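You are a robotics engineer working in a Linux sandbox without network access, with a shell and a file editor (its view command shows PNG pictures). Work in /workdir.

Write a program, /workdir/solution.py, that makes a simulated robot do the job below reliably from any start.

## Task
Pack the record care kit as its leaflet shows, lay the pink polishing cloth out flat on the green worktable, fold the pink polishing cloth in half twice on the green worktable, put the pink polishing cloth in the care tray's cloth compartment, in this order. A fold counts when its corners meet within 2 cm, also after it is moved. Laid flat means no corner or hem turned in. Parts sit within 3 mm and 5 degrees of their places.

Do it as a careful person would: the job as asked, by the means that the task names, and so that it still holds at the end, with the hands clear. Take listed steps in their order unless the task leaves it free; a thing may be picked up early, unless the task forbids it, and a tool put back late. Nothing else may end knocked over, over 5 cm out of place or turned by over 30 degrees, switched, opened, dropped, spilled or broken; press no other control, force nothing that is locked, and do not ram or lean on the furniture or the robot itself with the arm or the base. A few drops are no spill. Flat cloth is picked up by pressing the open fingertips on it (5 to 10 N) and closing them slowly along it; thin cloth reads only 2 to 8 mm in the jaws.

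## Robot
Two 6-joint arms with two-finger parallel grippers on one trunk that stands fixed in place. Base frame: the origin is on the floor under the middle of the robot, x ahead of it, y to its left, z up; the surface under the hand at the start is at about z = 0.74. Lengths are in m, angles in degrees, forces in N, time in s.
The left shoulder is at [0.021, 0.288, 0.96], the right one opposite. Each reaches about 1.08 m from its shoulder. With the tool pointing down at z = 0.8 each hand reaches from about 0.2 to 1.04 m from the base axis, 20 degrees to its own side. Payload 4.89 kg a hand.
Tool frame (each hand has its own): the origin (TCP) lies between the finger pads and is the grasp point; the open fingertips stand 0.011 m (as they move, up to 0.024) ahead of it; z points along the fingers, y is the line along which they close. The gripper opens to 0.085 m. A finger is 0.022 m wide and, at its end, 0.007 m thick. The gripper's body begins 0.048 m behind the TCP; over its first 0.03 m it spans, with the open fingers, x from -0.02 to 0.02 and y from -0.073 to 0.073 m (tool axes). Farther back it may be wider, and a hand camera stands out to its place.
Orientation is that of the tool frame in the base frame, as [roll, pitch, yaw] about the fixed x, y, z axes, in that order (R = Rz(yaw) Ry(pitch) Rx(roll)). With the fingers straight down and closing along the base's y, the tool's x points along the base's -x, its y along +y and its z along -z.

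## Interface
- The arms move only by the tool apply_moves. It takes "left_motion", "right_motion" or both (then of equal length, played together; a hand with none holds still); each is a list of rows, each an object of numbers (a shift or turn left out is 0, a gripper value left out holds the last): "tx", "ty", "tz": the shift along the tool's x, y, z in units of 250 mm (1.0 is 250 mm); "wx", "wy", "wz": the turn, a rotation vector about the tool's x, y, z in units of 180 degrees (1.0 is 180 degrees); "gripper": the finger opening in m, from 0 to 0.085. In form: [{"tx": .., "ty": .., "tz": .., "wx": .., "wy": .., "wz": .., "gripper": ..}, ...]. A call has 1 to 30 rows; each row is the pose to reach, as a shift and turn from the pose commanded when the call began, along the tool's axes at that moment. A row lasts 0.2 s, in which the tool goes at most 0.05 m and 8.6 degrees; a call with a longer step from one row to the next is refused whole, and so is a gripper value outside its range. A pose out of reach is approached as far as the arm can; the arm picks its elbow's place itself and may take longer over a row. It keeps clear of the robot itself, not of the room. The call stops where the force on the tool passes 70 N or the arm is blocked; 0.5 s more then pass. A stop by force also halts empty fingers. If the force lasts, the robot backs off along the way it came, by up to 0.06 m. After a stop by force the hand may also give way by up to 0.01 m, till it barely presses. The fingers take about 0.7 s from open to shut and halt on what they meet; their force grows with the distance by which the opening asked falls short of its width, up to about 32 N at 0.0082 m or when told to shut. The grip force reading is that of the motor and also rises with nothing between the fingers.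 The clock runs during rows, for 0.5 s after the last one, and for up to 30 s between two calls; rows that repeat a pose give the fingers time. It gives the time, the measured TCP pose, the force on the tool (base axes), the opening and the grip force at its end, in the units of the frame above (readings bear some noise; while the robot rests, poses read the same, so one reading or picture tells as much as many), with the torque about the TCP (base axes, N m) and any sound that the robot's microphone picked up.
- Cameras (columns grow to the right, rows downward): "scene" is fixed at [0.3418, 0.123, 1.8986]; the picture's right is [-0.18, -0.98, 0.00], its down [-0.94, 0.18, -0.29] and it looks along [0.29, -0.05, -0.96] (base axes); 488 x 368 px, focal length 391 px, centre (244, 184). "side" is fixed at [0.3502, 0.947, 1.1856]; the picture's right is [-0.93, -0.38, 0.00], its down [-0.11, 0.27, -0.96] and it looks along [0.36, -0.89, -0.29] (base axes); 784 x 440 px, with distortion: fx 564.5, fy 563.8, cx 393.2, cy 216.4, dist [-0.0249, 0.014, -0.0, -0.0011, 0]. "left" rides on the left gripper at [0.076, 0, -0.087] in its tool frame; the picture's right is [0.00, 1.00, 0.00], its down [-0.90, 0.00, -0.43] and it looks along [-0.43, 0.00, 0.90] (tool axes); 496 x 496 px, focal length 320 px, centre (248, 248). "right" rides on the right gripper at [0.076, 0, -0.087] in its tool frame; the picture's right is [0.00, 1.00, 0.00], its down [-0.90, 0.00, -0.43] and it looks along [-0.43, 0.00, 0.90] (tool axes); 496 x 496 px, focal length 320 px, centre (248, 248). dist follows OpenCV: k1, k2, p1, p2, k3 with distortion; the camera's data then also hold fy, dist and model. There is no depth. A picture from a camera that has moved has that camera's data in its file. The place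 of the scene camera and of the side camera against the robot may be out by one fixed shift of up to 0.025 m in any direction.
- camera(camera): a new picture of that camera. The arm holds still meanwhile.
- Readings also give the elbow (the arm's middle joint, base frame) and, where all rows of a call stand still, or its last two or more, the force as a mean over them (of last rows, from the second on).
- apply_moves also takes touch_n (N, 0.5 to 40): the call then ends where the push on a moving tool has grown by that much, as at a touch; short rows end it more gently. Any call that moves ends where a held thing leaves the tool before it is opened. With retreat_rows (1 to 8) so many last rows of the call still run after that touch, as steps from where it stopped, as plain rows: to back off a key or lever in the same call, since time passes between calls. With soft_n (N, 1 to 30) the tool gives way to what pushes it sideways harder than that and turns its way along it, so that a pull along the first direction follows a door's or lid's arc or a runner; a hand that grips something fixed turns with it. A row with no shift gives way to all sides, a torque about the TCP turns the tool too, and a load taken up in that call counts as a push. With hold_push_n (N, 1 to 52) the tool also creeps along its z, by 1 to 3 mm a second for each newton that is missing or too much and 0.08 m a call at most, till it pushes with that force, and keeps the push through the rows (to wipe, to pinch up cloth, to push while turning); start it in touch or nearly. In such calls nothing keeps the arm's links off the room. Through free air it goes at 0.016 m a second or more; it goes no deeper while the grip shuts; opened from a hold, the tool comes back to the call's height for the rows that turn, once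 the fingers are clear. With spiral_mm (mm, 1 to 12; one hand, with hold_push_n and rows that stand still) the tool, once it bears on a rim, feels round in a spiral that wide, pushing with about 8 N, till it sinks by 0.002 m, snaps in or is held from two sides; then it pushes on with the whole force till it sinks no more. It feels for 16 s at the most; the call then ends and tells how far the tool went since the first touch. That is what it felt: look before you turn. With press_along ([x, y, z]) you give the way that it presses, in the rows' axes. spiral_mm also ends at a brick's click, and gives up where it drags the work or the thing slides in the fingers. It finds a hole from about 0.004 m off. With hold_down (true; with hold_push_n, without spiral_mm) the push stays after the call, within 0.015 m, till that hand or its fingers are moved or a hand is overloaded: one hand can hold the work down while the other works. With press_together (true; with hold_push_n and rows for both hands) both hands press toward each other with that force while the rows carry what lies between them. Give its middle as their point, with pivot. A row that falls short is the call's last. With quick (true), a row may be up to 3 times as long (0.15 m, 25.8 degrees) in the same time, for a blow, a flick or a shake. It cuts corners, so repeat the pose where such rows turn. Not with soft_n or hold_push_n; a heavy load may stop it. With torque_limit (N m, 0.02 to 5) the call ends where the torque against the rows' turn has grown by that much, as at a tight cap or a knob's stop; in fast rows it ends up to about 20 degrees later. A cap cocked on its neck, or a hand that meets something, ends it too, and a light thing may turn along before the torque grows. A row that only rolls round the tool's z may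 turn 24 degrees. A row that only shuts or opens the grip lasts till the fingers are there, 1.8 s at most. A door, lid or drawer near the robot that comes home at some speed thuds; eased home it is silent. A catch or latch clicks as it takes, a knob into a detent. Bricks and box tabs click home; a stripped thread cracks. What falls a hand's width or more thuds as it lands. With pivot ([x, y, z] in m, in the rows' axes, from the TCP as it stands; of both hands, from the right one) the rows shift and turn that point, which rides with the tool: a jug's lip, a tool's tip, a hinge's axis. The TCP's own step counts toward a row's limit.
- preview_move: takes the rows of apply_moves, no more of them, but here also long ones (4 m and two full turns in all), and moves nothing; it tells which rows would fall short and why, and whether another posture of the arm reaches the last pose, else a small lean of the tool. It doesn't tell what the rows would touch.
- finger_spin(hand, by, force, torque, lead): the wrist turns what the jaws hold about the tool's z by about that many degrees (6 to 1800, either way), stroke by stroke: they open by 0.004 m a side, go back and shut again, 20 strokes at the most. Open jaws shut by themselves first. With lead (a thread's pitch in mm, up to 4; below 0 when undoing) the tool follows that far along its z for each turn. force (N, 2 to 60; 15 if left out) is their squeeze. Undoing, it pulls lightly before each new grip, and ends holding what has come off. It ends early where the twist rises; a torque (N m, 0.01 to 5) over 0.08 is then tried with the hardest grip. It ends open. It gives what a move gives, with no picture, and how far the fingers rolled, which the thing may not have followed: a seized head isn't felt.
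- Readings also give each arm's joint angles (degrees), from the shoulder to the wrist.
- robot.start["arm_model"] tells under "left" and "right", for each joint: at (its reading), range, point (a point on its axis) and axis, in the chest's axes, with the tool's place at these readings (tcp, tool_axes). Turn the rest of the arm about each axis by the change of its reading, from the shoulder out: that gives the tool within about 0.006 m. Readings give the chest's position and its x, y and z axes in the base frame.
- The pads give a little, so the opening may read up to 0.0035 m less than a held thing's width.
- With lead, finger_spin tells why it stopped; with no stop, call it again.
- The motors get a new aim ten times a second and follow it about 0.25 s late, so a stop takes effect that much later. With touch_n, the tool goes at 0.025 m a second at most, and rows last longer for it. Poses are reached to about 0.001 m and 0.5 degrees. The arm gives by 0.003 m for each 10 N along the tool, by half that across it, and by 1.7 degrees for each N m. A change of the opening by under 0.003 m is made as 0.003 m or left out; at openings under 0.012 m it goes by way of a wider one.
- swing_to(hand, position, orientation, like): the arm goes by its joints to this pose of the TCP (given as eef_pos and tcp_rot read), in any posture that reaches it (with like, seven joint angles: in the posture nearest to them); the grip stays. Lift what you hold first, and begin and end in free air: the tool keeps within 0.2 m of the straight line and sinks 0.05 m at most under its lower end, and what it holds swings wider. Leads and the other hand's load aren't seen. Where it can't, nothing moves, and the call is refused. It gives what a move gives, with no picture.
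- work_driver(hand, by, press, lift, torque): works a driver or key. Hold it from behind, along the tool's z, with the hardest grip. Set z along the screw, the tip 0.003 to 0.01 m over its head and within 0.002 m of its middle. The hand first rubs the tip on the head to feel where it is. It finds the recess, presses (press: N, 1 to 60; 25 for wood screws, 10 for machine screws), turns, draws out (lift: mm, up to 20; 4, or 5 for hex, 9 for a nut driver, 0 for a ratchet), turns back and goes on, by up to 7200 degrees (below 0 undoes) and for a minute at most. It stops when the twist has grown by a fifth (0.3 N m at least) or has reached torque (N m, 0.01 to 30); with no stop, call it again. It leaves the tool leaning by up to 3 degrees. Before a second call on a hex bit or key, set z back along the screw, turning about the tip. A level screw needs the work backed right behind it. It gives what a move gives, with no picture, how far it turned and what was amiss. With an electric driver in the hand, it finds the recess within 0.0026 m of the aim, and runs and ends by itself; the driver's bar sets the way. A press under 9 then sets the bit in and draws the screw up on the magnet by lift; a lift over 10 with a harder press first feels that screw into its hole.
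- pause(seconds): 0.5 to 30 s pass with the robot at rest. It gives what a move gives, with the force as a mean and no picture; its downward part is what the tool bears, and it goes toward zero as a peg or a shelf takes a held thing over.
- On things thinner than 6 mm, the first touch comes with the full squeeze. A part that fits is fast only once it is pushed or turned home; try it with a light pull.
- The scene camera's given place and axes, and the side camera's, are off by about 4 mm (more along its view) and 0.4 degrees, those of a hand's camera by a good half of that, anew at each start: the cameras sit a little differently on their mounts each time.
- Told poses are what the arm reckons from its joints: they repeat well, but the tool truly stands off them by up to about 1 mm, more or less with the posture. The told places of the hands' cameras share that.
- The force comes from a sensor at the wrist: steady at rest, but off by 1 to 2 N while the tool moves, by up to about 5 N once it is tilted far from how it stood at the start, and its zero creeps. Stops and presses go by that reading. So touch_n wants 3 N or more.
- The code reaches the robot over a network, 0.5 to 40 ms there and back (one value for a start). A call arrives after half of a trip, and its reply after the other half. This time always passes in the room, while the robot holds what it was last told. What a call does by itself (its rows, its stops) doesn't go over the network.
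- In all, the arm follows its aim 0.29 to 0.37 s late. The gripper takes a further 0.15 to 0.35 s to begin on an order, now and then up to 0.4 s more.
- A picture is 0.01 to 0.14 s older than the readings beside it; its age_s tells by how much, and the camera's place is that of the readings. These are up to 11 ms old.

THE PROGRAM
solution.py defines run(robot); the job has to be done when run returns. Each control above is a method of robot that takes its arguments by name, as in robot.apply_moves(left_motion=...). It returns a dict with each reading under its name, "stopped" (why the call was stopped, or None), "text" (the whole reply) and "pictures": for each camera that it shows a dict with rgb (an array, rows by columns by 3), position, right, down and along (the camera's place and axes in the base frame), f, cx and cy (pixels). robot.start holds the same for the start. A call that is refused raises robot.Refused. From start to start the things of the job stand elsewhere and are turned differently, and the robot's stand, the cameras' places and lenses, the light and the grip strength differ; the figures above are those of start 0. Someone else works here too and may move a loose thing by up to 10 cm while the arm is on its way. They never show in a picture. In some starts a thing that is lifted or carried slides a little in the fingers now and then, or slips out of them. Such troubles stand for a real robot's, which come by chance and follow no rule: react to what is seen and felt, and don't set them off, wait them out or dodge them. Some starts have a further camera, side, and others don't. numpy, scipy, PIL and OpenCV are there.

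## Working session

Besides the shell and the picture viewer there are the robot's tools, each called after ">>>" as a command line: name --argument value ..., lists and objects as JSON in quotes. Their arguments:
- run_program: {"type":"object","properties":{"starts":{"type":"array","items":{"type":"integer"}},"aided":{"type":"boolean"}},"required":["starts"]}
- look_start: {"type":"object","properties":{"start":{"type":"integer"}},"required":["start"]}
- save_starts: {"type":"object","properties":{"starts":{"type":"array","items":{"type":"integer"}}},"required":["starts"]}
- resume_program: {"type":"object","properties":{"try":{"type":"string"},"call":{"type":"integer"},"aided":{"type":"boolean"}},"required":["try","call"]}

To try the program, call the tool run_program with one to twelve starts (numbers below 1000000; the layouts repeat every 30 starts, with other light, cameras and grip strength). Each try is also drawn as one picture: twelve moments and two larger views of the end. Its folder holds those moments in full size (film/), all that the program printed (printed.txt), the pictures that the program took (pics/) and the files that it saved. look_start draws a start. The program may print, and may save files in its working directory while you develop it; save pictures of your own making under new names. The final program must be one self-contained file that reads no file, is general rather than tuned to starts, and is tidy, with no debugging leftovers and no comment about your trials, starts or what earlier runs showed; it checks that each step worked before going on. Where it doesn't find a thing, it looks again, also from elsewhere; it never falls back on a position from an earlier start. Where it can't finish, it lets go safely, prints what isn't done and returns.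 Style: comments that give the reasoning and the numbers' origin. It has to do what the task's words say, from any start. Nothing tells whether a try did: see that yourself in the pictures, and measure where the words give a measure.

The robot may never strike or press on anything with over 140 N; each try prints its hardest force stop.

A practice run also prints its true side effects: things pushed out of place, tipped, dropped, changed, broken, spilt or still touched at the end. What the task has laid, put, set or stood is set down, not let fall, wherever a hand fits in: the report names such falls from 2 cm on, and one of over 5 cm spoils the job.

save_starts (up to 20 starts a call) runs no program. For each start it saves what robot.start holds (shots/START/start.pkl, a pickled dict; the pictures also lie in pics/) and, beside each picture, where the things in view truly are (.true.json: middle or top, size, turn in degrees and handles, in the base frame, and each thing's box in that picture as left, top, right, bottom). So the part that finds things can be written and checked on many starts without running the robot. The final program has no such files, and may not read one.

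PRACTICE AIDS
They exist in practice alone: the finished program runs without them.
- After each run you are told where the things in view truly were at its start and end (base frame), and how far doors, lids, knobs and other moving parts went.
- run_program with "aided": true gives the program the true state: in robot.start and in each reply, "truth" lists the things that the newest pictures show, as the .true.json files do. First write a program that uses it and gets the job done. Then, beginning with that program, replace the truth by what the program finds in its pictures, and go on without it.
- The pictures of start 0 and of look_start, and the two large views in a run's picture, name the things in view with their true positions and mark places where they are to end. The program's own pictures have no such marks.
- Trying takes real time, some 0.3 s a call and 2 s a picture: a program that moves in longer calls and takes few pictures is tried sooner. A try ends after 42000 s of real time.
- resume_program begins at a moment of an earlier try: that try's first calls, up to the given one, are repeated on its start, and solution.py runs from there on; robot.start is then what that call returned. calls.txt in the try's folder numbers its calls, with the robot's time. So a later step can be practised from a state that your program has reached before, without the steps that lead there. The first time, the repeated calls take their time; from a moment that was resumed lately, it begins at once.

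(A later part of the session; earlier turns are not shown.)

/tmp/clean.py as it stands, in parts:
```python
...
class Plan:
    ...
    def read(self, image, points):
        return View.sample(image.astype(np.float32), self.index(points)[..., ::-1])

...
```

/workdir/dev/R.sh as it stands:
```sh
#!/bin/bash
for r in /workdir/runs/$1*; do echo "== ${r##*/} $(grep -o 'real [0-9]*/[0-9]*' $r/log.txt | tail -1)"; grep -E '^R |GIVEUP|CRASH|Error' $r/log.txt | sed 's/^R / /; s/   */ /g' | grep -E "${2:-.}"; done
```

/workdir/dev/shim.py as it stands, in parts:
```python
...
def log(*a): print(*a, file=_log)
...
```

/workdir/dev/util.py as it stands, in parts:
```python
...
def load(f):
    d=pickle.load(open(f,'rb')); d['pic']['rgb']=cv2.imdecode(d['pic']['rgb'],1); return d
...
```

>>> run_program --starts '[602,607,618,625,628,605]' --aided true

```text
start 602: the program ran to its end; ended at 264 s after 166 calls; force stops 0; side effects: none; picture: runs/084_start602/film.png
truly, at the start (base frame, m): record care tray middle [0.727, -0.15, 0.761], turned -90.0 degrees; blue cleaner bottle middle [0.641, 0.119, 0.788], turned 103.0 degrees; orange cleaner bottle middle [0.569, -0.325, 0.776], turned 73.0 degrees; yellow stylus brush middle [0.58, -0.032, 0.774], turned -90.0 degrees; silver record weight middle [0.499, 0.164, 0.759], turned -108.0 degrees; black stylus scale middle [0.515, -0.315, 0.76], turned -84.0 degrees; walnut record brush middle [0.515, -0.19, 0.765], turned -94.0 degrees; green bubble level middle [0.49, -0.017, 0.76], turned -22.0 degrees; brass spindle adapter middle [0.58, -0.26, 0.765], turned -88.0 degrees; red stylus box middle [0.597, -0.105, 0.762], turned -64.0 degrees; purple stylus gel pot middle [0.589, -0.175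, 0.762], turned -104.0 degrees; pink polishing cloth middle [0.798, 0.383, 0.759], its own corners [[0.818, 0.485, 0.741], [0.821, 0.392, 0.741], [0.855, 0.278, 0.741], [0.72, 0.408, 0.741]], 30% lying open; green worktable top [0.77, -0.13, 0.74], turned -90.0 degrees; care tray's cloth compartment top [0.727, -0.029, 0.755], turned -90.0 degrees; beige work board middle [0.655, -0.15, 0.744], turned -90.0 degrees
truly, at the end (base frame, m): record care tray middle [0.727, -0.15, 0.761], turned -90.0 degrees; blue cleaner bottle middle [0.785, -0.205, 0.802], turned 122.0 degrees; orange cleaner bottle middle [0.569, -0.325, 0.776], turned 74.0 degrees; yellow stylus brush middle [0.58, -0.032, 0.774], turned -90.0 degrees; silver record weight middle [0.725, -0.216, 0.774], turned -107.0 degrees; black stylus scale middle [0.515, -0.315, 0.76], turned -84.0 degrees; walnut record brush middle [0.515, -0.19, 0.765], turned -94.0 degrees; green bubble level middle [0.49, -0.017, 0.76], turned -22.0 degrees; brass spindle adapter middle [0.58, -0.26, 0.765], turned -88.0 degrees; red stylus box middle [0.597, -0.105, 0.762], turned -64.0 degrees; purple stylus gel pot middle [0.589, -0.175, 0.762], turned -104.0 degrees; pink polishing cloth middle [0.741, -0.018, 0.759], its own corners [[0.704, 0.051, 0.773], [0.708, 0.053, 0.775], [0.7, 0.053, 0.774], [0.695, 0.053, 0.764]], 27% lying open; green worktable top [0.77, -0.13, 0.74], turned -90.0 degrees; care tray's cloth compartment top [0.727, -0.029, 0.755], turned -90.0 degrees; beige work board middle [0.655, -0.15, 0.744], turned -90.0 degrees

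start 607: the program ran to its end; ended at 273 s after 168 calls; force stops 0; side effects: none; picture: runs/084_start607/film.png
truly, at the start (base frame, m): record care tray middle [0.677, -0.1, 0.761], turned -90.0 degrees; blue cleaner bottle middle [0.518, 0.159, 0.788], turned -105.0 degrees; orange cleaner bottle middle [0.525, -0.298, 0.776], turned -48.0 degrees; yellow stylus brush middle [0.53, 0.018, 0.774], turned -90.0 degrees; silver record weight middle [0.432, 0.099, 0.768], turned -173.0 degrees; black stylus scale middle [0.465, -0.265, 0.76], turned -84.0 degrees; walnut record brush middle [0.465, -0.14, 0.765], turned -94.0 degrees; green bubble level middle [0.421, -0.02, 0.757], turned 103.0 degrees; brass spindle adapter middle [0.538, -0.235, 0.765], turned -179.0 degrees; red stylus box middle [0.53, -0.048, 0.762], turned -85.0 degrees; purple stylus gel pot middle [0.528, -0.117, 0.762], turned 1.0 degrees; pink polishing cloth middle [0.834, 0.44, 0.758], its own corners [[0.802, 0.539, 0.741], [0.857, 0.484, 0.741], [0.927, 0.426, 0.741], [0.761, 0.377, 0.741]], 28% lying open; green worktable top [0.72, -0.08, 0.74], turned -90.0 degrees; care tray's cloth compartment top [0.677, 0.021, 0.755], turned -90.0 degrees; beige work board middle [0.605, -0.1, 0.744], turned -90.0 degrees; care kit leaflet middle [1.098, 0.332, 0.975], turned -87.0 degrees
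truly, at the end (base frame, m): record care tray middle [0.677, -0.1, 0.761], turned -90.0 degrees; blue cleaner bottle middle [0.736, -0.155, 0.802], turned -86.0 degrees; orange cleaner bottle middle [0.525, -0.298, 0.776], turned -48.0 degrees; yellow stylus brush middle [0.53, 0.018, 0.774], turned -90.0 degrees; silver record weight middle [0.675, -0.165, 0.774], turned -171.0 degrees; black stylus scale middle [0.465, -0.265, 0.76], turned -84.0 degrees; walnut record brush middle [0.465, -0.14, 0.765], turned -94.0 degrees; green bubble level middle [0.421, -0.02, 0.757], turned 103.0 degrees; brass spindle adapter middle [0.538, -0.235, 0.765], turned -179.0 degrees; red stylus box middle [0.53, -0.048, 0.762], turned -85.0 degrees; purple stylus gel pot middle [0.528, -0.117, 0.762], turned 1.0 degrees; pink polishing cloth middle [0.674, 0.009, 0.759], its own corners [[0.608, 0.065, 0.759], [0.613, 0.07, 0.759], [0.611, 0.066, 0.756], [0.609, 0.061, 0.756]], 26% lying open; green worktable top [0.72, -0.08, 0.74], turned -90.0 degrees; care tray's cloth compartment top [0.677, 0.021, 0.755], turned -90.0 degrees; beige work board middle [0.605, -0.1, 0.744], turned -90.0 degrees

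start 618: the program ran to its end; ended at 269 s after 167 calls; force stops 0; side effects: none; picture: runs/084_start618/film.png
truly, at the start (base frame, m): record care tray middle [0.577, -0.2, 0.761], turned -90.0 degrees; blue cleaner bottle middle [0.342, -0.064, 0.796], turned 169.0 degrees; orange cleaner bottle middle [0.43, -0.385, 0.776], turned -93.0 degrees; yellow stylus brush middle [0.456, -0.088, 0.774], turned -86.0 degrees; silver record weight middle [0.357, 0.027, 0.767], turned 42.0 degrees; black stylus scale middle [0.365, -0.433, 0.758], turned -65.0 degrees; walnut record brush middle [0.365, -0.24, 0.765], turned -94.0 degrees; green bubble level middle [0.365, -0.125, 0.76], turned -91.0 degrees; brass spindle adapter middle [0.43, -0.31, 0.765], turned -88.0 degrees; red stylus box middle [0.43, -0.148, 0.762], turned -85.0 degrees; purple stylus gel pot middle [0.433, -0.232, 0.762], turned -95.0 degrees; pink polishing cloth middle [0.685, 0.341, 0.757], its own corners [[0.651, 0.445, 0.741], [0.697, 0.396, 0.748], [0.798, 0.308, 0.741], [0.592, 0.284, 0.741]], 34% lying open; green worktable top [0.62, -0.18, 0.74], turned -90.0 degrees; care tray's cloth compartment top [0.577, -0.079, 0.755], turned -90.0 degrees; beige work board middle [0.505, -0.2, 0.744], turned -90.0 degrees; box leaflet middle [0.995, -0.63, 0.975], turned -90.0 degrees
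truly, at the end (base frame, m): record care tray middle [0.577, -0.2, 0.761], turned -90.0 degrees; blue cleaner bottle middle [0.635, -0.256, 0.802], turned 180.0 degrees; orange cleaner bottle middle [0.43, -0.385, 0.776], turned -93.0 degrees; yellow stylus brush middle [0.456, -0.088, 0.774], turned -86.0 degrees; silver record weight middle [0.575, -0.265, 0.774], turned 45.0 degrees; black stylus scale middle [0.365, -0.434, 0.758], turned -65.0 degrees; walnut record brush middle [0.365, -0.24, 0.765], turned -94.0 degrees; green bubble level middle [0.365, -0.125, 0.76], turned -91.0 degrees; brass spindle adapter middle [0.43, -0.31, 0.765], turned -88.0 degrees; red stylus box middle [0.43, -0.148, 0.762], turned -85.0 degrees; purple stylus gel pot middle [0.433, -0.232, 0.762], turned -95.0 degrees; pink polishing cloth middle [0.591, -0.091, 0.76], its own corners [[0.54, -0.03, 0.772], [0.539, -0.026, 0.771], [0.534, -0.026, 0.761], [0.525, -0.041, 0.756]], 27% lying open; green worktable top [0.62, -0.18, 0.74], turned -90.0 degrees; care tray's cloth compartment top [0.577, -0.079, 0.755], turned -90.0 degrees; beige work board middle [0.505, -0.2, 0.744], turned -90.0 degrees

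start 625: the program ran to its end; ended at 272 s after 183 calls; force stops 0; side effects: none; picture: runs/084_start625/film.png
truly, at the start (base frame, m): record care tray middle [0.627, -0.2, 0.761], turned -90.0 degrees; blue cleaner bottle middle [0.413, 0.093, 0.788], turned -72.0 degrees; orange cleaner bottle middle [0.48, -0.385, 0.776], turned -93.0 degrees; yellow stylus brush middle [0.48, -0.082, 0.774], turned -90.0 degrees; silver record weight middle [0.392, -0.042, 0.768], turned -129.0 degrees; black stylus scale middle [0.475, -0.476, 0.751], turned 109.0 degrees; walnut record brush middle [0.415, -0.24, 0.765], turned -94.0 degrees; green bubble level middle [0.415, -0.125, 0.76], turned -91.0 degrees; brass spindle adapter middle [0.477, -0.294, 0.765], turned -122.0 degrees; red stylus box middle [0.496, -0.133, 0.762], turned 66.0 degrees; purple stylus gel pot middle [0.483, -0.232, 0.762], turned -95.0 degrees; pink polishing cloth middle [0.691, 0.396, 0.758], its own corners [[0.677, 0.505, 0.741], [0.708, 0.416, 0.741], [0.782, 0.34, 0.741], [0.597, 0.379, 0.741]], 32% lying open; green worktable top [0.67, -0.18, 0.74], turned -90.0 degrees; care tray's cloth compartment top [0.627, -0.079, 0.755], turned -90.0 degrees; beige work board middle [0.555, -0.2, 0.744], turned -90.0 degrees; care kit leaflet middle [1.053, 0.271, 0.975], turned -90.0 degrees
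truly, at the end (base frame, m): record care tray middle [0.627, -0.2, 0.761], turned -90.0 degrees; blue cleaner bottle middle [0.685, -0.255, 0.802], turned -60.0 degrees; orange cleaner bottle middle [0.48, -0.385, 0.776], turned -93.0 degrees; yellow stylus brush middle [0.48, -0.082, 0.774], turned -90.0 degrees; silver record weight middle [0.625, -0.265, 0.774], turned -128.0 degrees; black stylus scale middle [0.475, -0.476, 0.751], turned 109.0 degrees; walnut record brush middle [0.415, -0.24, 0.765], turned -94.0 degrees; green bubble level middle [0.415, -0.125, 0.76], turned -91.0 degrees; brass spindle adapter middle [0.477, -0.294, 0.765], turned -122.0 degrees; red stylus box middle [0.496, -0.133, 0.762], turned 66.0 degrees; purple stylus gel pot middle [0.483, -0.232, 0.762], turned -95.0 degrees; pink polishing cloth middle [0.614, -0.095, 0.76], its own corners [[0.539, -0.059, 0.756], [0.547, -0.052, 0.761], [0.543, -0.044, 0.759], [0.546, -0.042, 0.756]], 27% lying open; green worktable top [0.67, -0.18, 0.74], turned -90.0 degrees; care tray's cloth compartment top [0.627, -0.079, 0.755], turned -90.0 degrees; beige work board middle [0.555, -0.2, 0.744], turned -90.0 degrees

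start 628: the program ran to its end; ended at 268 s after 169 calls; force stops 0; side effects: none; picture: runs/084_start628/film.png
truly, at the start (base frame, m): record care tray middle [0.62, -0.322, 0.761], turned 88.0 degrees; blue cleaner bottle middle [0.474, 0.126, 0.788], turned -115.0 degrees; orange cleaner bottle middle [0.489, -0.342, 0.776], turned 34.0 degrees; yellow stylus brush middle [0.484, -0.027, 0.774], turned -91.0 degrees; silver record weight middle [0.373, 0.142, 0.759], turned 5.0 degrees; black stylus scale middle [0.435, -0.363, 0.76], turned -85.0 degrees; walnut record brush middle [0.416, -0.184, 0.765], turned -95.0 degrees; green bubble level middle [0.418, -0.069, 0.76], turned -92.0 degrees; brass spindle adapter middle [0.479, -0.255, 0.765], turned -89.0 degrees; red stylus box middle [0.486, -0.122, 0.762], turned -24.0 degrees; purple stylus gel pot middle [0.484, -0.177, 0.762], turned -96.0 degrees; pink polishing cloth middle [0.744, 0.413, 0.757], its own corners [[0.705, 0.526, 0.741], [0.757, 0.466, 0.743], [0.851, 0.405, 0.741], [0.665, 0.339, 0.741]], 35% lying open; green worktable top [0.67, -0.13, 0.74], turned -90.0 degrees; care tray's cloth compartment top [0.617, -0.443, 0.755], turned 88.0 degrees; beige work board middle [0.556, -0.147, 0.744], turned -91.0 degrees
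truly, at the end (base frame, m): record care tray middle [0.62, -0.322, 0.761], turned 88.0 degrees; blue cleaner bottle middle [0.563, -0.264, 0.802], turned 91.0 degrees; orange cleaner bottle middle [0.489, -0.342, 0.776], turned 34.0 degrees; yellow stylus brush middle [0.484, -0.027, 0.774], turned -91.0 degrees; silver record weight middle [0.623, -0.257, 0.774], turned 4.0 degrees; black stylus scale middle [0.435, -0.363, 0.76], turned -85.0 degrees; walnut record brush middle [0.416, -0.184, 0.765], turned -95.0 degrees; green bubble level middle [0.418, -0.069, 0.76], turned -92.0 degrees; brass spindle adapter middle [0.479, -0.255, 0.765], turned -89.0 degrees; red stylus box middle [0.486, -0.122, 0.762], turned -24.0 degrees; purple stylus gel pot middle [0.484, -0.177, 0.762], turned -96.0 degrees; pink polishing cloth middle [0.592, -0.433, 0.76], its own corners [[0.638, -0.361, 0.76], [0.641, -0.362, 0.758], [0.638, -0.361, 0.756], [0.63, -0.361, 0.756]], 27% lying open; green worktable top [0.67, -0.13, 0.74], turned -90.0 degrees; care tray's cloth compartment top [0.616, -0.443, 0.755], turned 88.0 degrees; beige work board middle [0.556, -0.147, 0.744], turned -91.0 degrees; yellow kids t-shirt middle [0.783, -0.686, 0.772], its own corners (two of the hem, then the upper outer ends) [[0.704, -0.69, 0.741], [0.776, -0.682, 0.741], [0.832, -0.784, 0.741], [0.728, -0.609, 0.741]], the middle of its top edge [0.867, -0.708, 0.745], 20% lying open

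start 605: the program ran to its end; ended at 276 s after 172 calls; force stops 0; side effects: none; picture: runs/084_start605/film.png
truly, at the start (base frame, m): record care tray middle [0.577, -0.15, 0.761], turned -90.0 degrees; blue cleaner bottle middle [0.45, 0.159, 0.788], turned -166.0 degrees; orange cleaner bottle middle [0.43, -0.335, 0.776], turned -93.0 degrees; yellow stylus brush middle [0.456, -0.012, 0.774], turned -178.0 degrees; silver record weight middle [0.316, -0.002, 0.765], turned 1.0 degrees; black stylus scale middle [0.356, -0.36, 0.76], turned -13.0 degrees; walnut record brush middle [0.365, -0.19, 0.765], turned -94.0 degrees; green bubble level middle [0.39, -0.098, 0.76], turned -35.0 degrees; brass spindle adapter middle [0.43, -0.26, 0.765], turned -88.0 degrees; red stylus box middle [0.448, -0.098, 0.762], turned -121.0 degrees; purple stylus gel pot middle [0.433, -0.182, 0.762], turned -95.0 degrees; pink polishing cloth middle [0.65, 0.363, 0.757], its own corners [[0.63, 0.474, 0.741], [0.673, 0.396, 0.741], [0.744, 0.309, 0.741], [0.552, 0.339, 0.741]], 32% lying open; green worktable top [0.62, -0.13, 0.74], turned -90.0 degrees; care tray's cloth compartment top [0.577, -0.029, 0.755], turned -90.0 degrees; beige work board middle [0.505, -0.15, 0.744], turned -90.0 degrees; care kit leaflet middle [0.999, 0.277, 0.975], turned -89.0 degrees
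truly, at the end (base frame, m): record care tray middle [0.577, -0.15, 0.761], turned -90.0 degrees; blue cleaner bottle middle [0.634, -0.204, 0.802], turned -156.0 degrees; orange cleaner bottle middle [0.43, -0.335, 0.776], turned -93.0 degrees; yellow stylus brush middle [0.456, -0.012, 0.774], turned -178.0 degrees; silver record weight middle [0.575, -0.215, 0.774], turned 2.0 degrees; black stylus scale middle [0.356, -0.36, 0.76], turned -13.0 degrees; walnut record brush middle [0.365, -0.19, 0.765], turned -94.0 degrees; green bubble level middle [0.39, -0.098, 0.76], turned -35.0 degrees; brass spindle adapter middle [0.43, -0.26, 0.765], turned -88.0 degrees; red stylus box middle [0.448, -0.098, 0.762], turned -121.0 degrees; purple stylus gel pot middle [0.433, -0.182, 0.762], turned -95.0 degrees; pink polishing cloth middle [0.582, -0.024, 0.759], its own corners [[0.529, 0.043, 0.764], [0.536, 0.047, 0.763], [0.531, 0.046, 0.759], [0.526, 0.04, 0.756]], 27% lying open; green worktable top [0.62, -0.13, 0.74], turned -90.0 degrees; care tray's cloth compartment top [0.577, -0.029, 0.755], turned -90.0 degrees; beige work board middle [0.505, -0.15, 0.744], turned -90.0 degrees
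```

```bash
cd /workdir; dev/R.sh 084 'strip|quarter|stowgrip|tray|lie|put_away' | cut -c1-170; for d in runs/084*; do echo $d; grep -A1 "PINCH" $d/log.txt | tail -3 | cut -c1-120; grep "^CLOTH" $d/log.txt | tail -5 | cut -c1-120; done; python - <<'E'
import cv2,glob,pickle,numpy as np,re
ims=[]
for d in sorted(glob.glob('/workdir/runs/084*')):
    n=int(re.search(r'R tray v(\d+)',open(d+'/log.txt').read())[1])
    for k in (n,n-1):
        try: p=pickle.load(open(d+'/v%03d.pkl'%k,'rb'))['pic']; im=cv2.imdecode(p['rgb'],1)
        except Exception as e: continue
        if im.shape[0]==496: ims.append(im); break
cv2.imwrite('/tmp/m.png', np.vstack([np.hstack(ims[k:k+3]) for k in (0,3)]))
E
```

```text
== 084_start602 real 1/805
 strip True v27 far -9 -3 near -2 -1 top 12 spans [136. 264.] real 435
 quarter True v32 | al 2 3 -8 lat -6 -6 -1 dz -1 -6 -7 top 19 | err 12 spans [132.3 134.6] real 650
 stowgrip True 2.3
 lie turn -15 mid [-5. 16.] over 11 tail [-81. -24.] z [18. 20. 19. 9.] bay [ 0.73 -0.03]
 tray v36 | al 4 -3 -8 lat 1 3 4 dz 2 1 -9 top 41 | err 17 spans [137.5 139.3] real 804
 put_away False
== 084_start605 real 2/848
 strip True v28 far -7 -0 near -6 -3 top 12 spans [135. 263.] real 507
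 quarter True v33 | al 3 -0 -11 lat -5 -1 3 dz -1 -6 -7 top 18 | err 17 spans [132.5 134.3] real 700
 stowgrip True 3.2
 lie turn -6 mid [-2. 8.] over -4 tail [-73. -46.] z [9. 8. 4. 1.] bay [ 0.58 -0.03]
 tray v37 | al 8 3 -4 lat 2 2 -2 dz -1 -5 -8 top 35 | err 14 spans [136.1 140.1] real 846
 put_away True
== 084_start607 real 2/849
 strip True v28 far -2 -3 near -1 0 top 12 spans [133. 260.] real 467
 quarter True v33 | al 5 2 -8 lat -6 -5 -1 dz 0 -3 -3 top 20 | err 13 spans [131.8 136.1] real 674
 stowgrip True 3.2
 lie turn 4 mid [12. 1.] over 2 tail [-46. -67.] z [4. 4. 1. 1.] bay [0.68 0.02]
 tray v37 | al 6 3 -0 lat 4 0 -4 dz 0 -3 -3 top 33 | err 10 spans [136.8 137.2] real 848
 put_away True
== 084_start618 real 1/807
 strip True v28 far -6 -1 near -4 -1 top 13 spans [136. 263.] real 432
 quarter True v33 | al 7 9 -6 lat -1 -4 4 dz -3 -12 -16 top 24 | err 19 spans [135.4 142.8] real 664
 stowgrip True 3.2
 lie turn -1 mid [14. 16.] over 0 tail [-48. -43.] z [17. 16. 6. 1.] bay [ 0.58 -0.08]
 tray v37 | al -0 -5 -17 lat 4 5 -7 dz -1 -11 -16 top 39 | err 25 spans [139.8 141.7] real 806
 put_away True
== 084_start625 real 1/766
 strip True v30 far 6 2 near 2 -1 top 12 spans [132. 261.] real 425
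 quarter True v35 | al 9 9 -8 lat 1 -2 10 dz -2 -5 -4 top 21 | err 21 spans [134.5 135.2] real 640
 stowgrip True 3.2
 lie turn 11 mid [ 13. -10.] over 4 tail [-30. -84.] z [1. 6. 4. 1.] bay [ 0.63 -0.08]
 tray v39 | al -2 2 -10 lat 9 10 -5 dz -2 -5 -5 top 48 | err 18 spans [137.2 138.3] real 765
 put_away True
== 084_start628 real 1/796
 strip True v28 far -7 -1 near -2 -0 top 13 spans [133. 262.] real 408
 quarter True v33 | al 3 -0 -9 lat -4 -1 3 dz -2 -3 -4 top 17 | err 15 spans [132.6 134.7] real 606
 stowgrip True 3.6
 lie turn 15 mid [ 5. 23.] over 12 tail [ 83. -18.] z [5. 3. 1. 1.] bay [ 0.62 -0.44]
 tray v37 | al 3 0 -8 lat -2 0 2 dz -2 -4 -4 top 48 | err 11 spans [136. 136.3] real 794
 put_away False
runs/084_start602
--
  PINCH r 557,178 g40 lean5 -> 2.3;
< take  -> True
CLOTH see 642,309,8 645,304,7 646,304,2 635,306,1 open 0.27 top 19 d 6 5 11 10 x 9 12
CLOTH taken 637,304,9 643,299,11 646,301,2 634,303,1 open 0.25 top 24 d 8 10 12 9 x 12 14
CLOTH letgo 704,51,33 708,53,35 700,53,34 695,53,24 open 0.27 top 41 d 5 8 11 13 x 5 17
CLOTH see 704,51,33 708,53,35 700,53,34 695,53,24 open 0.27 top 41 d 5 8 11 13 x 5 17
CLOTH end 704,51,33 708,53,35 700,53,34 695,53,24 open 0.27 top 41 d 5 8 11 13 x 5 17
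runs/084_start605
--
  PINCH r 517,179 g40 lean5 -> 3.2;
< take  -> True
CLOTH see 605,308,8 609,304,7 605,307,2 594,308,1 open 0.27 top 18 d 6 7 11 13 x 6 17
CLOTH taken 598,308,8 605,304,8 603,308,2 591,309,1 open 0.25 top 22 d 8 7 12 10 x 8 16
CLOTH letgo 529,42,24 536,47,23 531,46,19 526,40,16 open 0.27 top 35 d 9 6 8 9 x 7 14
CLOTH see 529,43,24 536,47,23 531,46,19 526,40,16 open 0.27 top 35 d 8 6 8 9 x 6 14
CLOTH end 529,43,24 536,47,23 531,46,19 526,40,16 open 0.27 top 35 d 8 6 8 9 x 6 14
runs/084_start607
--
  PINCH r 519,231 g40 lean6 -> 3.2;
< take  -> True
CLOTH see 600,366,4 606,361,4 603,362,1 593,363,1 open 0.27 top 20 d 8 4 10 8 x 6 13
CLOTH taken 594,358,5 602,354,5 599,355,1 588,356,1 open 0.25 top 24 d 9 5 11 7 x 7 15
CLOTH letgo 608,65,19 613,70,19 611,66,16 609,61,16 open 0.26 top 33 d 7 5 5 5 x 4 10
CLOTH see 608,65,19 613,70,19 611,66,16 609,61,16 open 0.26 top 33 d 7 5 5 5 x 4 10
CLOTH end 608,65,19 613,70,19 611,66,16 609,61,16 open 0.26 top 33 d 7 5 5 5 x 4 10
runs/084_start618
--
  PINCH r 522,142 g40 lean5 -> 3.2;
< take  -> True
CLOTH see 603,253,17 610,254,14 613,251,5 596,255,1 open 0.27 top 24 d 8 10 18 18 x 16 19
CLOTH taken 592,253,17 600,254,14 603,251,6 586,255,1 open 0.24 top 28 d 9 9 18 17 x 16 19
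CLOTH letgo 540,-31,32 539,-26,31 534,-26,21 525,-41,16 open 0.26 top 38 d 5 11 18 24 x 13 25
CLOTH see 540,-30,32 539,-26,31 534,-26,21 525,-41,16 open 0.27 top 39 d 4 11 18 25 x 13 25
CLOTH end 540,-30,32 539,-26,31 534,-26,21 525,-41,16 open 0.27 top 39 d 4 11 18 25 x 13 25
runs/084_start625
--
  PINCH r 559,127 g40 lean5 -> 3.2;
< take  -> True
CLOTH see 628,261,2 638,253,6 647,256,4 647,253,1 open 0.27 top 21 d 13 10 4 21 x 20 10
CLOTH taken 616,257,2 625,250,5 635,253,2 635,249,1 open 0.24 top 28 d 12 11 4 21 x 19 11
CLOTH letgo 539,-59,16 547,-52,22 543,-44,19 546,-42,16 open 0.27 top 48 d 12 9 5 18 x 16 12
CLOTH see 539,-59,16 547,-52,21 543,-44,19 546,-42,16 open 0.27 top 48 d 12 9 5 18 x 16 11
CLOTH end 539,-59,16 547,-52,21 543,-44,19 546,-42,16 open 0.27 top 48 d 12 9 5 18 x 16 11
runs/084_start628
--
  PINCH r 519,193 g40 lean5 -> 3.6;
< take  -> True
CLOTH see 602,324,5 606,321,3 602,323,2 592,325,1 open 0.27 top 17 d 5 5 10 11 x 3 15
CLOTH taken 586,327,5 591,325,4 587,326,2 577,327,1 open 0.25 top 25 d 5 5 10 10 x 3 14
CLOTH letgo 638,-361,20 641,-362,18 638,-361,16 630,-361,16 open 0.26 top 48 d 4 4 8 9 x 4 11
CLOTH see 638,-361,20 641,-362,18 638,-361,16 630,-361,16 open 0.27 top 48 d 4 4 8 9 x 4 11
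CLOTH end 638,-361,20 641,-362,18 638,-361,16 630,-361,16 open 0.27 top 48 d 4 4 8 9 x 4 11
```

View /tmp/m.png

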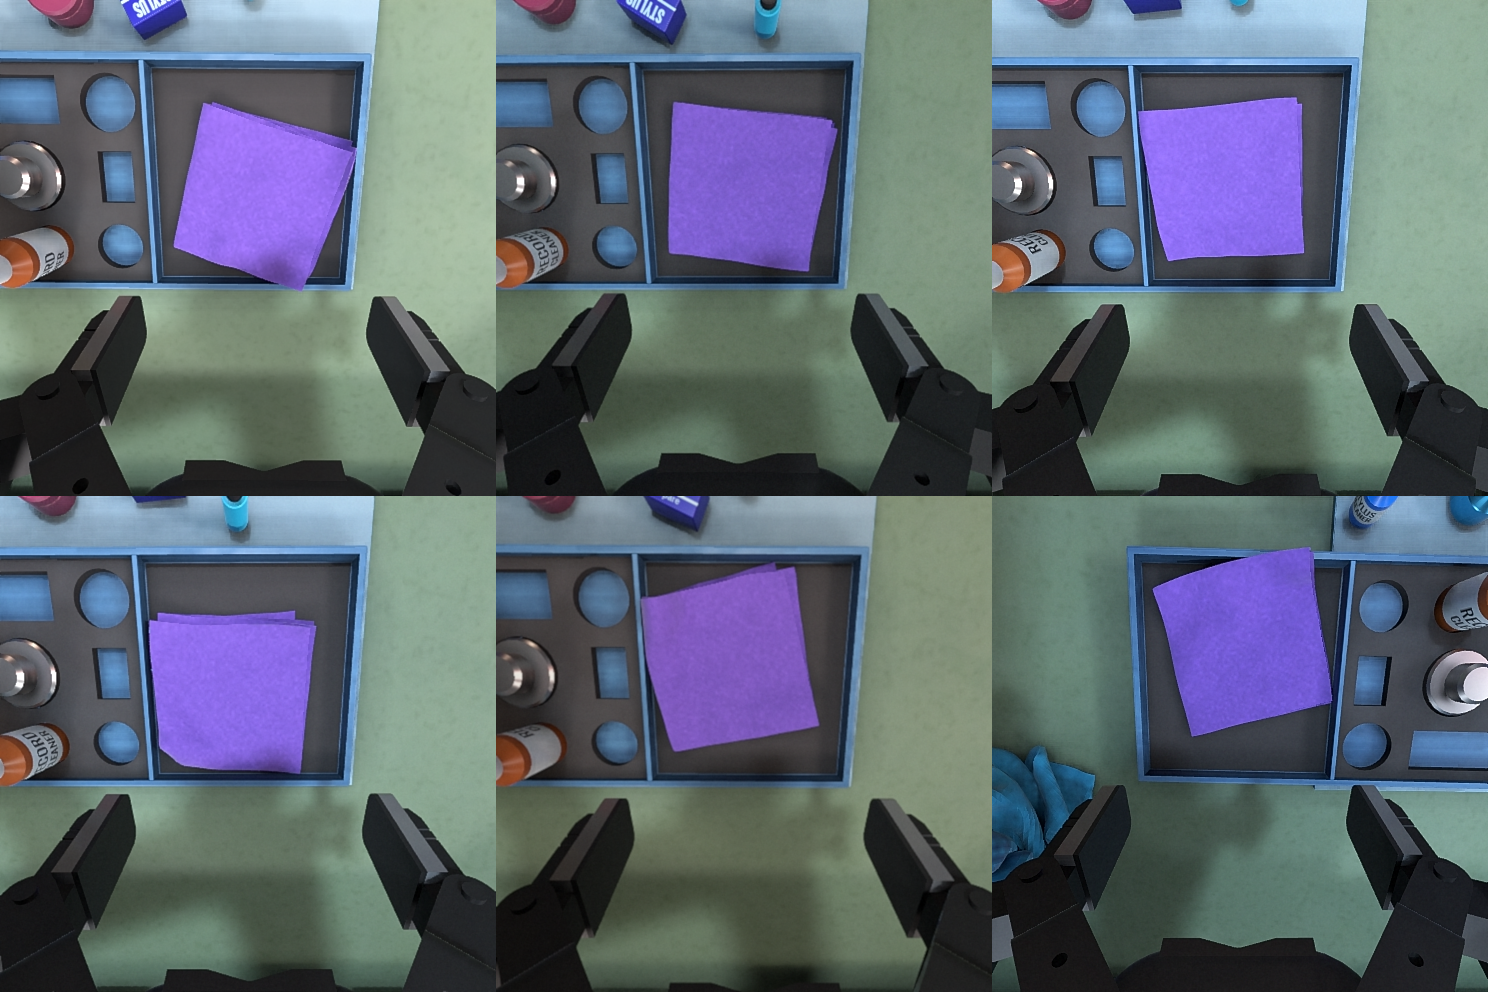

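```bash
cd /workdir; for r in 070 071 072 073 074 075 084; do echo $r; dev/R.sh $r 'quarter|variant|VAR' | grep -v "^==" | cut -c1-120; done; grep -n "ARCH_TILT =" src_v07*/66_fold.py
```

```text
070
071
 quarter True v49 | al -1 3 -8 lat -15 -4 1 dz 8 -7 -8 top 22 | err 24 spans [132.7 135.8] real 1006
 quarter True v32 | al 2 -1 -13 lat -5 0 4 dz -1 -3 -4 top 20 | err 18 spans [132.2 133.9] real 591
 quarter False v31 | al 7 8 -10 lat -11 -11 -2 dz -1 -6 -9 top 29 | err 20 spans [132. 140.4] real 592
 quarter True v34 | al 3 -0 -11 lat -5 -1 3 dz -6 -9 -10 top 19 | err 16 spans [133.2 134.7] real 666
 quarter True v66 | al 6 -15 -6 lat -3 -20 6 dz -12 -10 -8 top 22 | err 27 spans [133.9 135.1] real 1644
 quarter True v36 | al 4 6 -7 lat -9 -6 -1 dz -9 -11 -12 top 22 | err 14 spans [133.2 135.7] real 705
 quarter True v33 | al 5 5 -13 lat -7 -6 0 dz -1 -3 -3 top 21 | err 20 spans [133.4 135. ] real 651
 quarter True v44 | al 7 -14 -8 lat -2 -18 2 dz -3 -6 -5 top 15 | err 27 spans [130.2 135.5] real 987
 quarter True v33 | al 4 2 -11 lat -7 -4 2 dz -3 -6 -5 top 21 | err 18 spans [133. 135.9] real 634
 quarter True v41 | al 19 21 9 lat 3 -5 2 dz 3 -4 -4 top 21 | err 21 spans [131.5 133.3] real 1033
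 quarter True v33 | al 6 5 -12 lat -9 -8 1 dz 0 -3 -3 top 26 | err 21 spans [133.7 135.7] real 602
 quarter True v32 | al 3 3 -12 lat -9 -1 6 dz 0 -4 -4 top 22 | err 21 spans [133.4 136.2] real 614
072
 quarter True v33 | al 4 3 -6 lat -3 -2 1 dz -2 -4 -4 top 18 | err 11 spans [133.1 133.9] real 595
 quarter True v33 | al 6 4 -7 lat -7 -5 -1 dz -2 -4 -4 top 22 | err 13 spans [134.2 134.4] real 650
 quarter True v33 | al 8 6 -1 lat 2 -1 5 dz -4 -5 -5 top 15 | err 9 spans [131.4 134.9] real 643
 quarter True v35 | al 5 7 -6 lat -0 -2 3 dz -7 -10 -11 top 17 | err 14 spans [133.5 133.7] real 716
 quarter False v30 | al 19 -7 -22 lat -12 6 18 dz -5 -7 -6 top 47 | err 51 spans [129.3 154.8] real 496
 quarter True v34 | al 4 2 -7 lat -2 0 3 dz -1 -3 -8 top 16 | err 13 spans [133.6 134.9] real 573
 quarter True v33 | al 2 -0 -9 lat -4 -1 2 dz -1 -4 -4 top 16 | err 13 spans [131.9 134.7] real 554
 quarter True v35 | al 6 3 -8 lat -6 -3 1 dz 0 -3 -3 top 19 | err 16 spans [133.4 136. ] real 649
 quarter True v35 | al 3 2 -7 lat -3 -1 2 dz -1 -3 -3 top 17 | err 11 spans [131.3 134.5] real 654
 quarter True v34 | al 6 5 -5 lat -7 -8 -4 dz -1 -4 -5 top 22 | err 12 spans [134.5 135.8] real 655
073
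 quarter True v41 | al 10 8 0 lat -6 -12 -9 dz -3 -7 -7 top 34 | err 16 spans [135.1 137. ] real 894
 quarter True v40 | al 6 11 -13 lat -1 -2 -2 dz 0 -2 -10 top 22 | err 25 spans [129.7 135.5] real 947
 quarter True v39 | al 8 10 3 lat -3 -13 -11 dz 2 -6 -6 top 17 | err 17 spans [135.1 136.6] real 791
 quarter True v36 | al 5 5 -2 lat -0 -11 -3 dz -1 -1 -5 top 17 | err 12 spans [134.8 136. ] real 798
 quarter True v32 | al 2 1 -10 lat -7 -5 0 dz -1 -6 -7 top 21 | err 16 spans [131.9 134.3] real 650
 quarter True v33 | al 3 1 -22 lat -6 -1 -6 dz -5 -8 -10 top 20 | err 25 spans [131.4 134.7] real 679
074
075
 quarter True v31 | al 7 0 1 lat -5 -18 -11 dz 2 -15 -16 top 19 | err 23 spans [136.3 136.5] real 662
 quarter True v34 | al 7 6 -11 lat -6 -7 2 dz -3 -5 -7 top 20 | err 20 spans [133. 137.8] real 783
 quarter False v46 | al 3 30 16 lat 3 -42 -27 dz -3 -3 -3 top 18 | err 52 spans [143.9 153.1] real 1081
 quarter True v44 | al 12 12 -4 lat -4 -13 3 dz 4 -3 -2 top 22 | err 23 spans [131.2 140.6] real 971
 quarter True v40 | al 6 0 -1 lat -3 -22 -5 dz 1 -12 -7 top 16 | err 25 spans [132.7 135.7] real 887
 quarter True v32 | al 3 1 -9 lat -6 -2 3 dz -2 -3 -3 top 19 | err 15 spans [134. 134.2] real 682
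084
 quarter True v32 | al 2 3 -8 lat -6 -6 -1 dz -1 -6 -7 top 19 | err 12 spans [132.3 134.6] real 650
 quarter True v33 | al 3 -0 -11 lat -5 -1 3 dz -1 -6 -7 top 18 | err 17 spans [132.5 134.3] real 700
 quarter True v33 | al 5 2 -8 lat -6 -5 -1 dz 0 -3 -3 top 20 | err 13 spans [131.8 136.1] real 674
 quarter True v33 | al 7 9 -6 lat -1 -4 4 dz -3 -12 -16 top 24 | err 19 spans [135.4 142.8] real 664
 quarter True v35 | al 9 9 -8 lat 1 -2 10 dz -2 -5 -4 top 21 | err 21 spans [134.5 135.2] real 640
 quarter True v33 | al 3 -0 -9 lat -4 -1 3 dz -2 -3 -4 top 17 | err 15 spans [132.6 134.7] real 606
src_v072/66_fold.py:11:ARCH_TILT = 3.0                         # the jaws' tilt; it leaves 3 mm more to the half that will lie underneath
src_v075/66_fold.py:13:ARCH_TILT = 4.5                         # the jaws' tilt; it leaves 3 mm more to the half that will lie underneath
src_v076/66_fold.py:12:ARCH_TILT = 4.5                         # the jaws' tilt; it leaves 3 mm more to the half that will lie underneath
```

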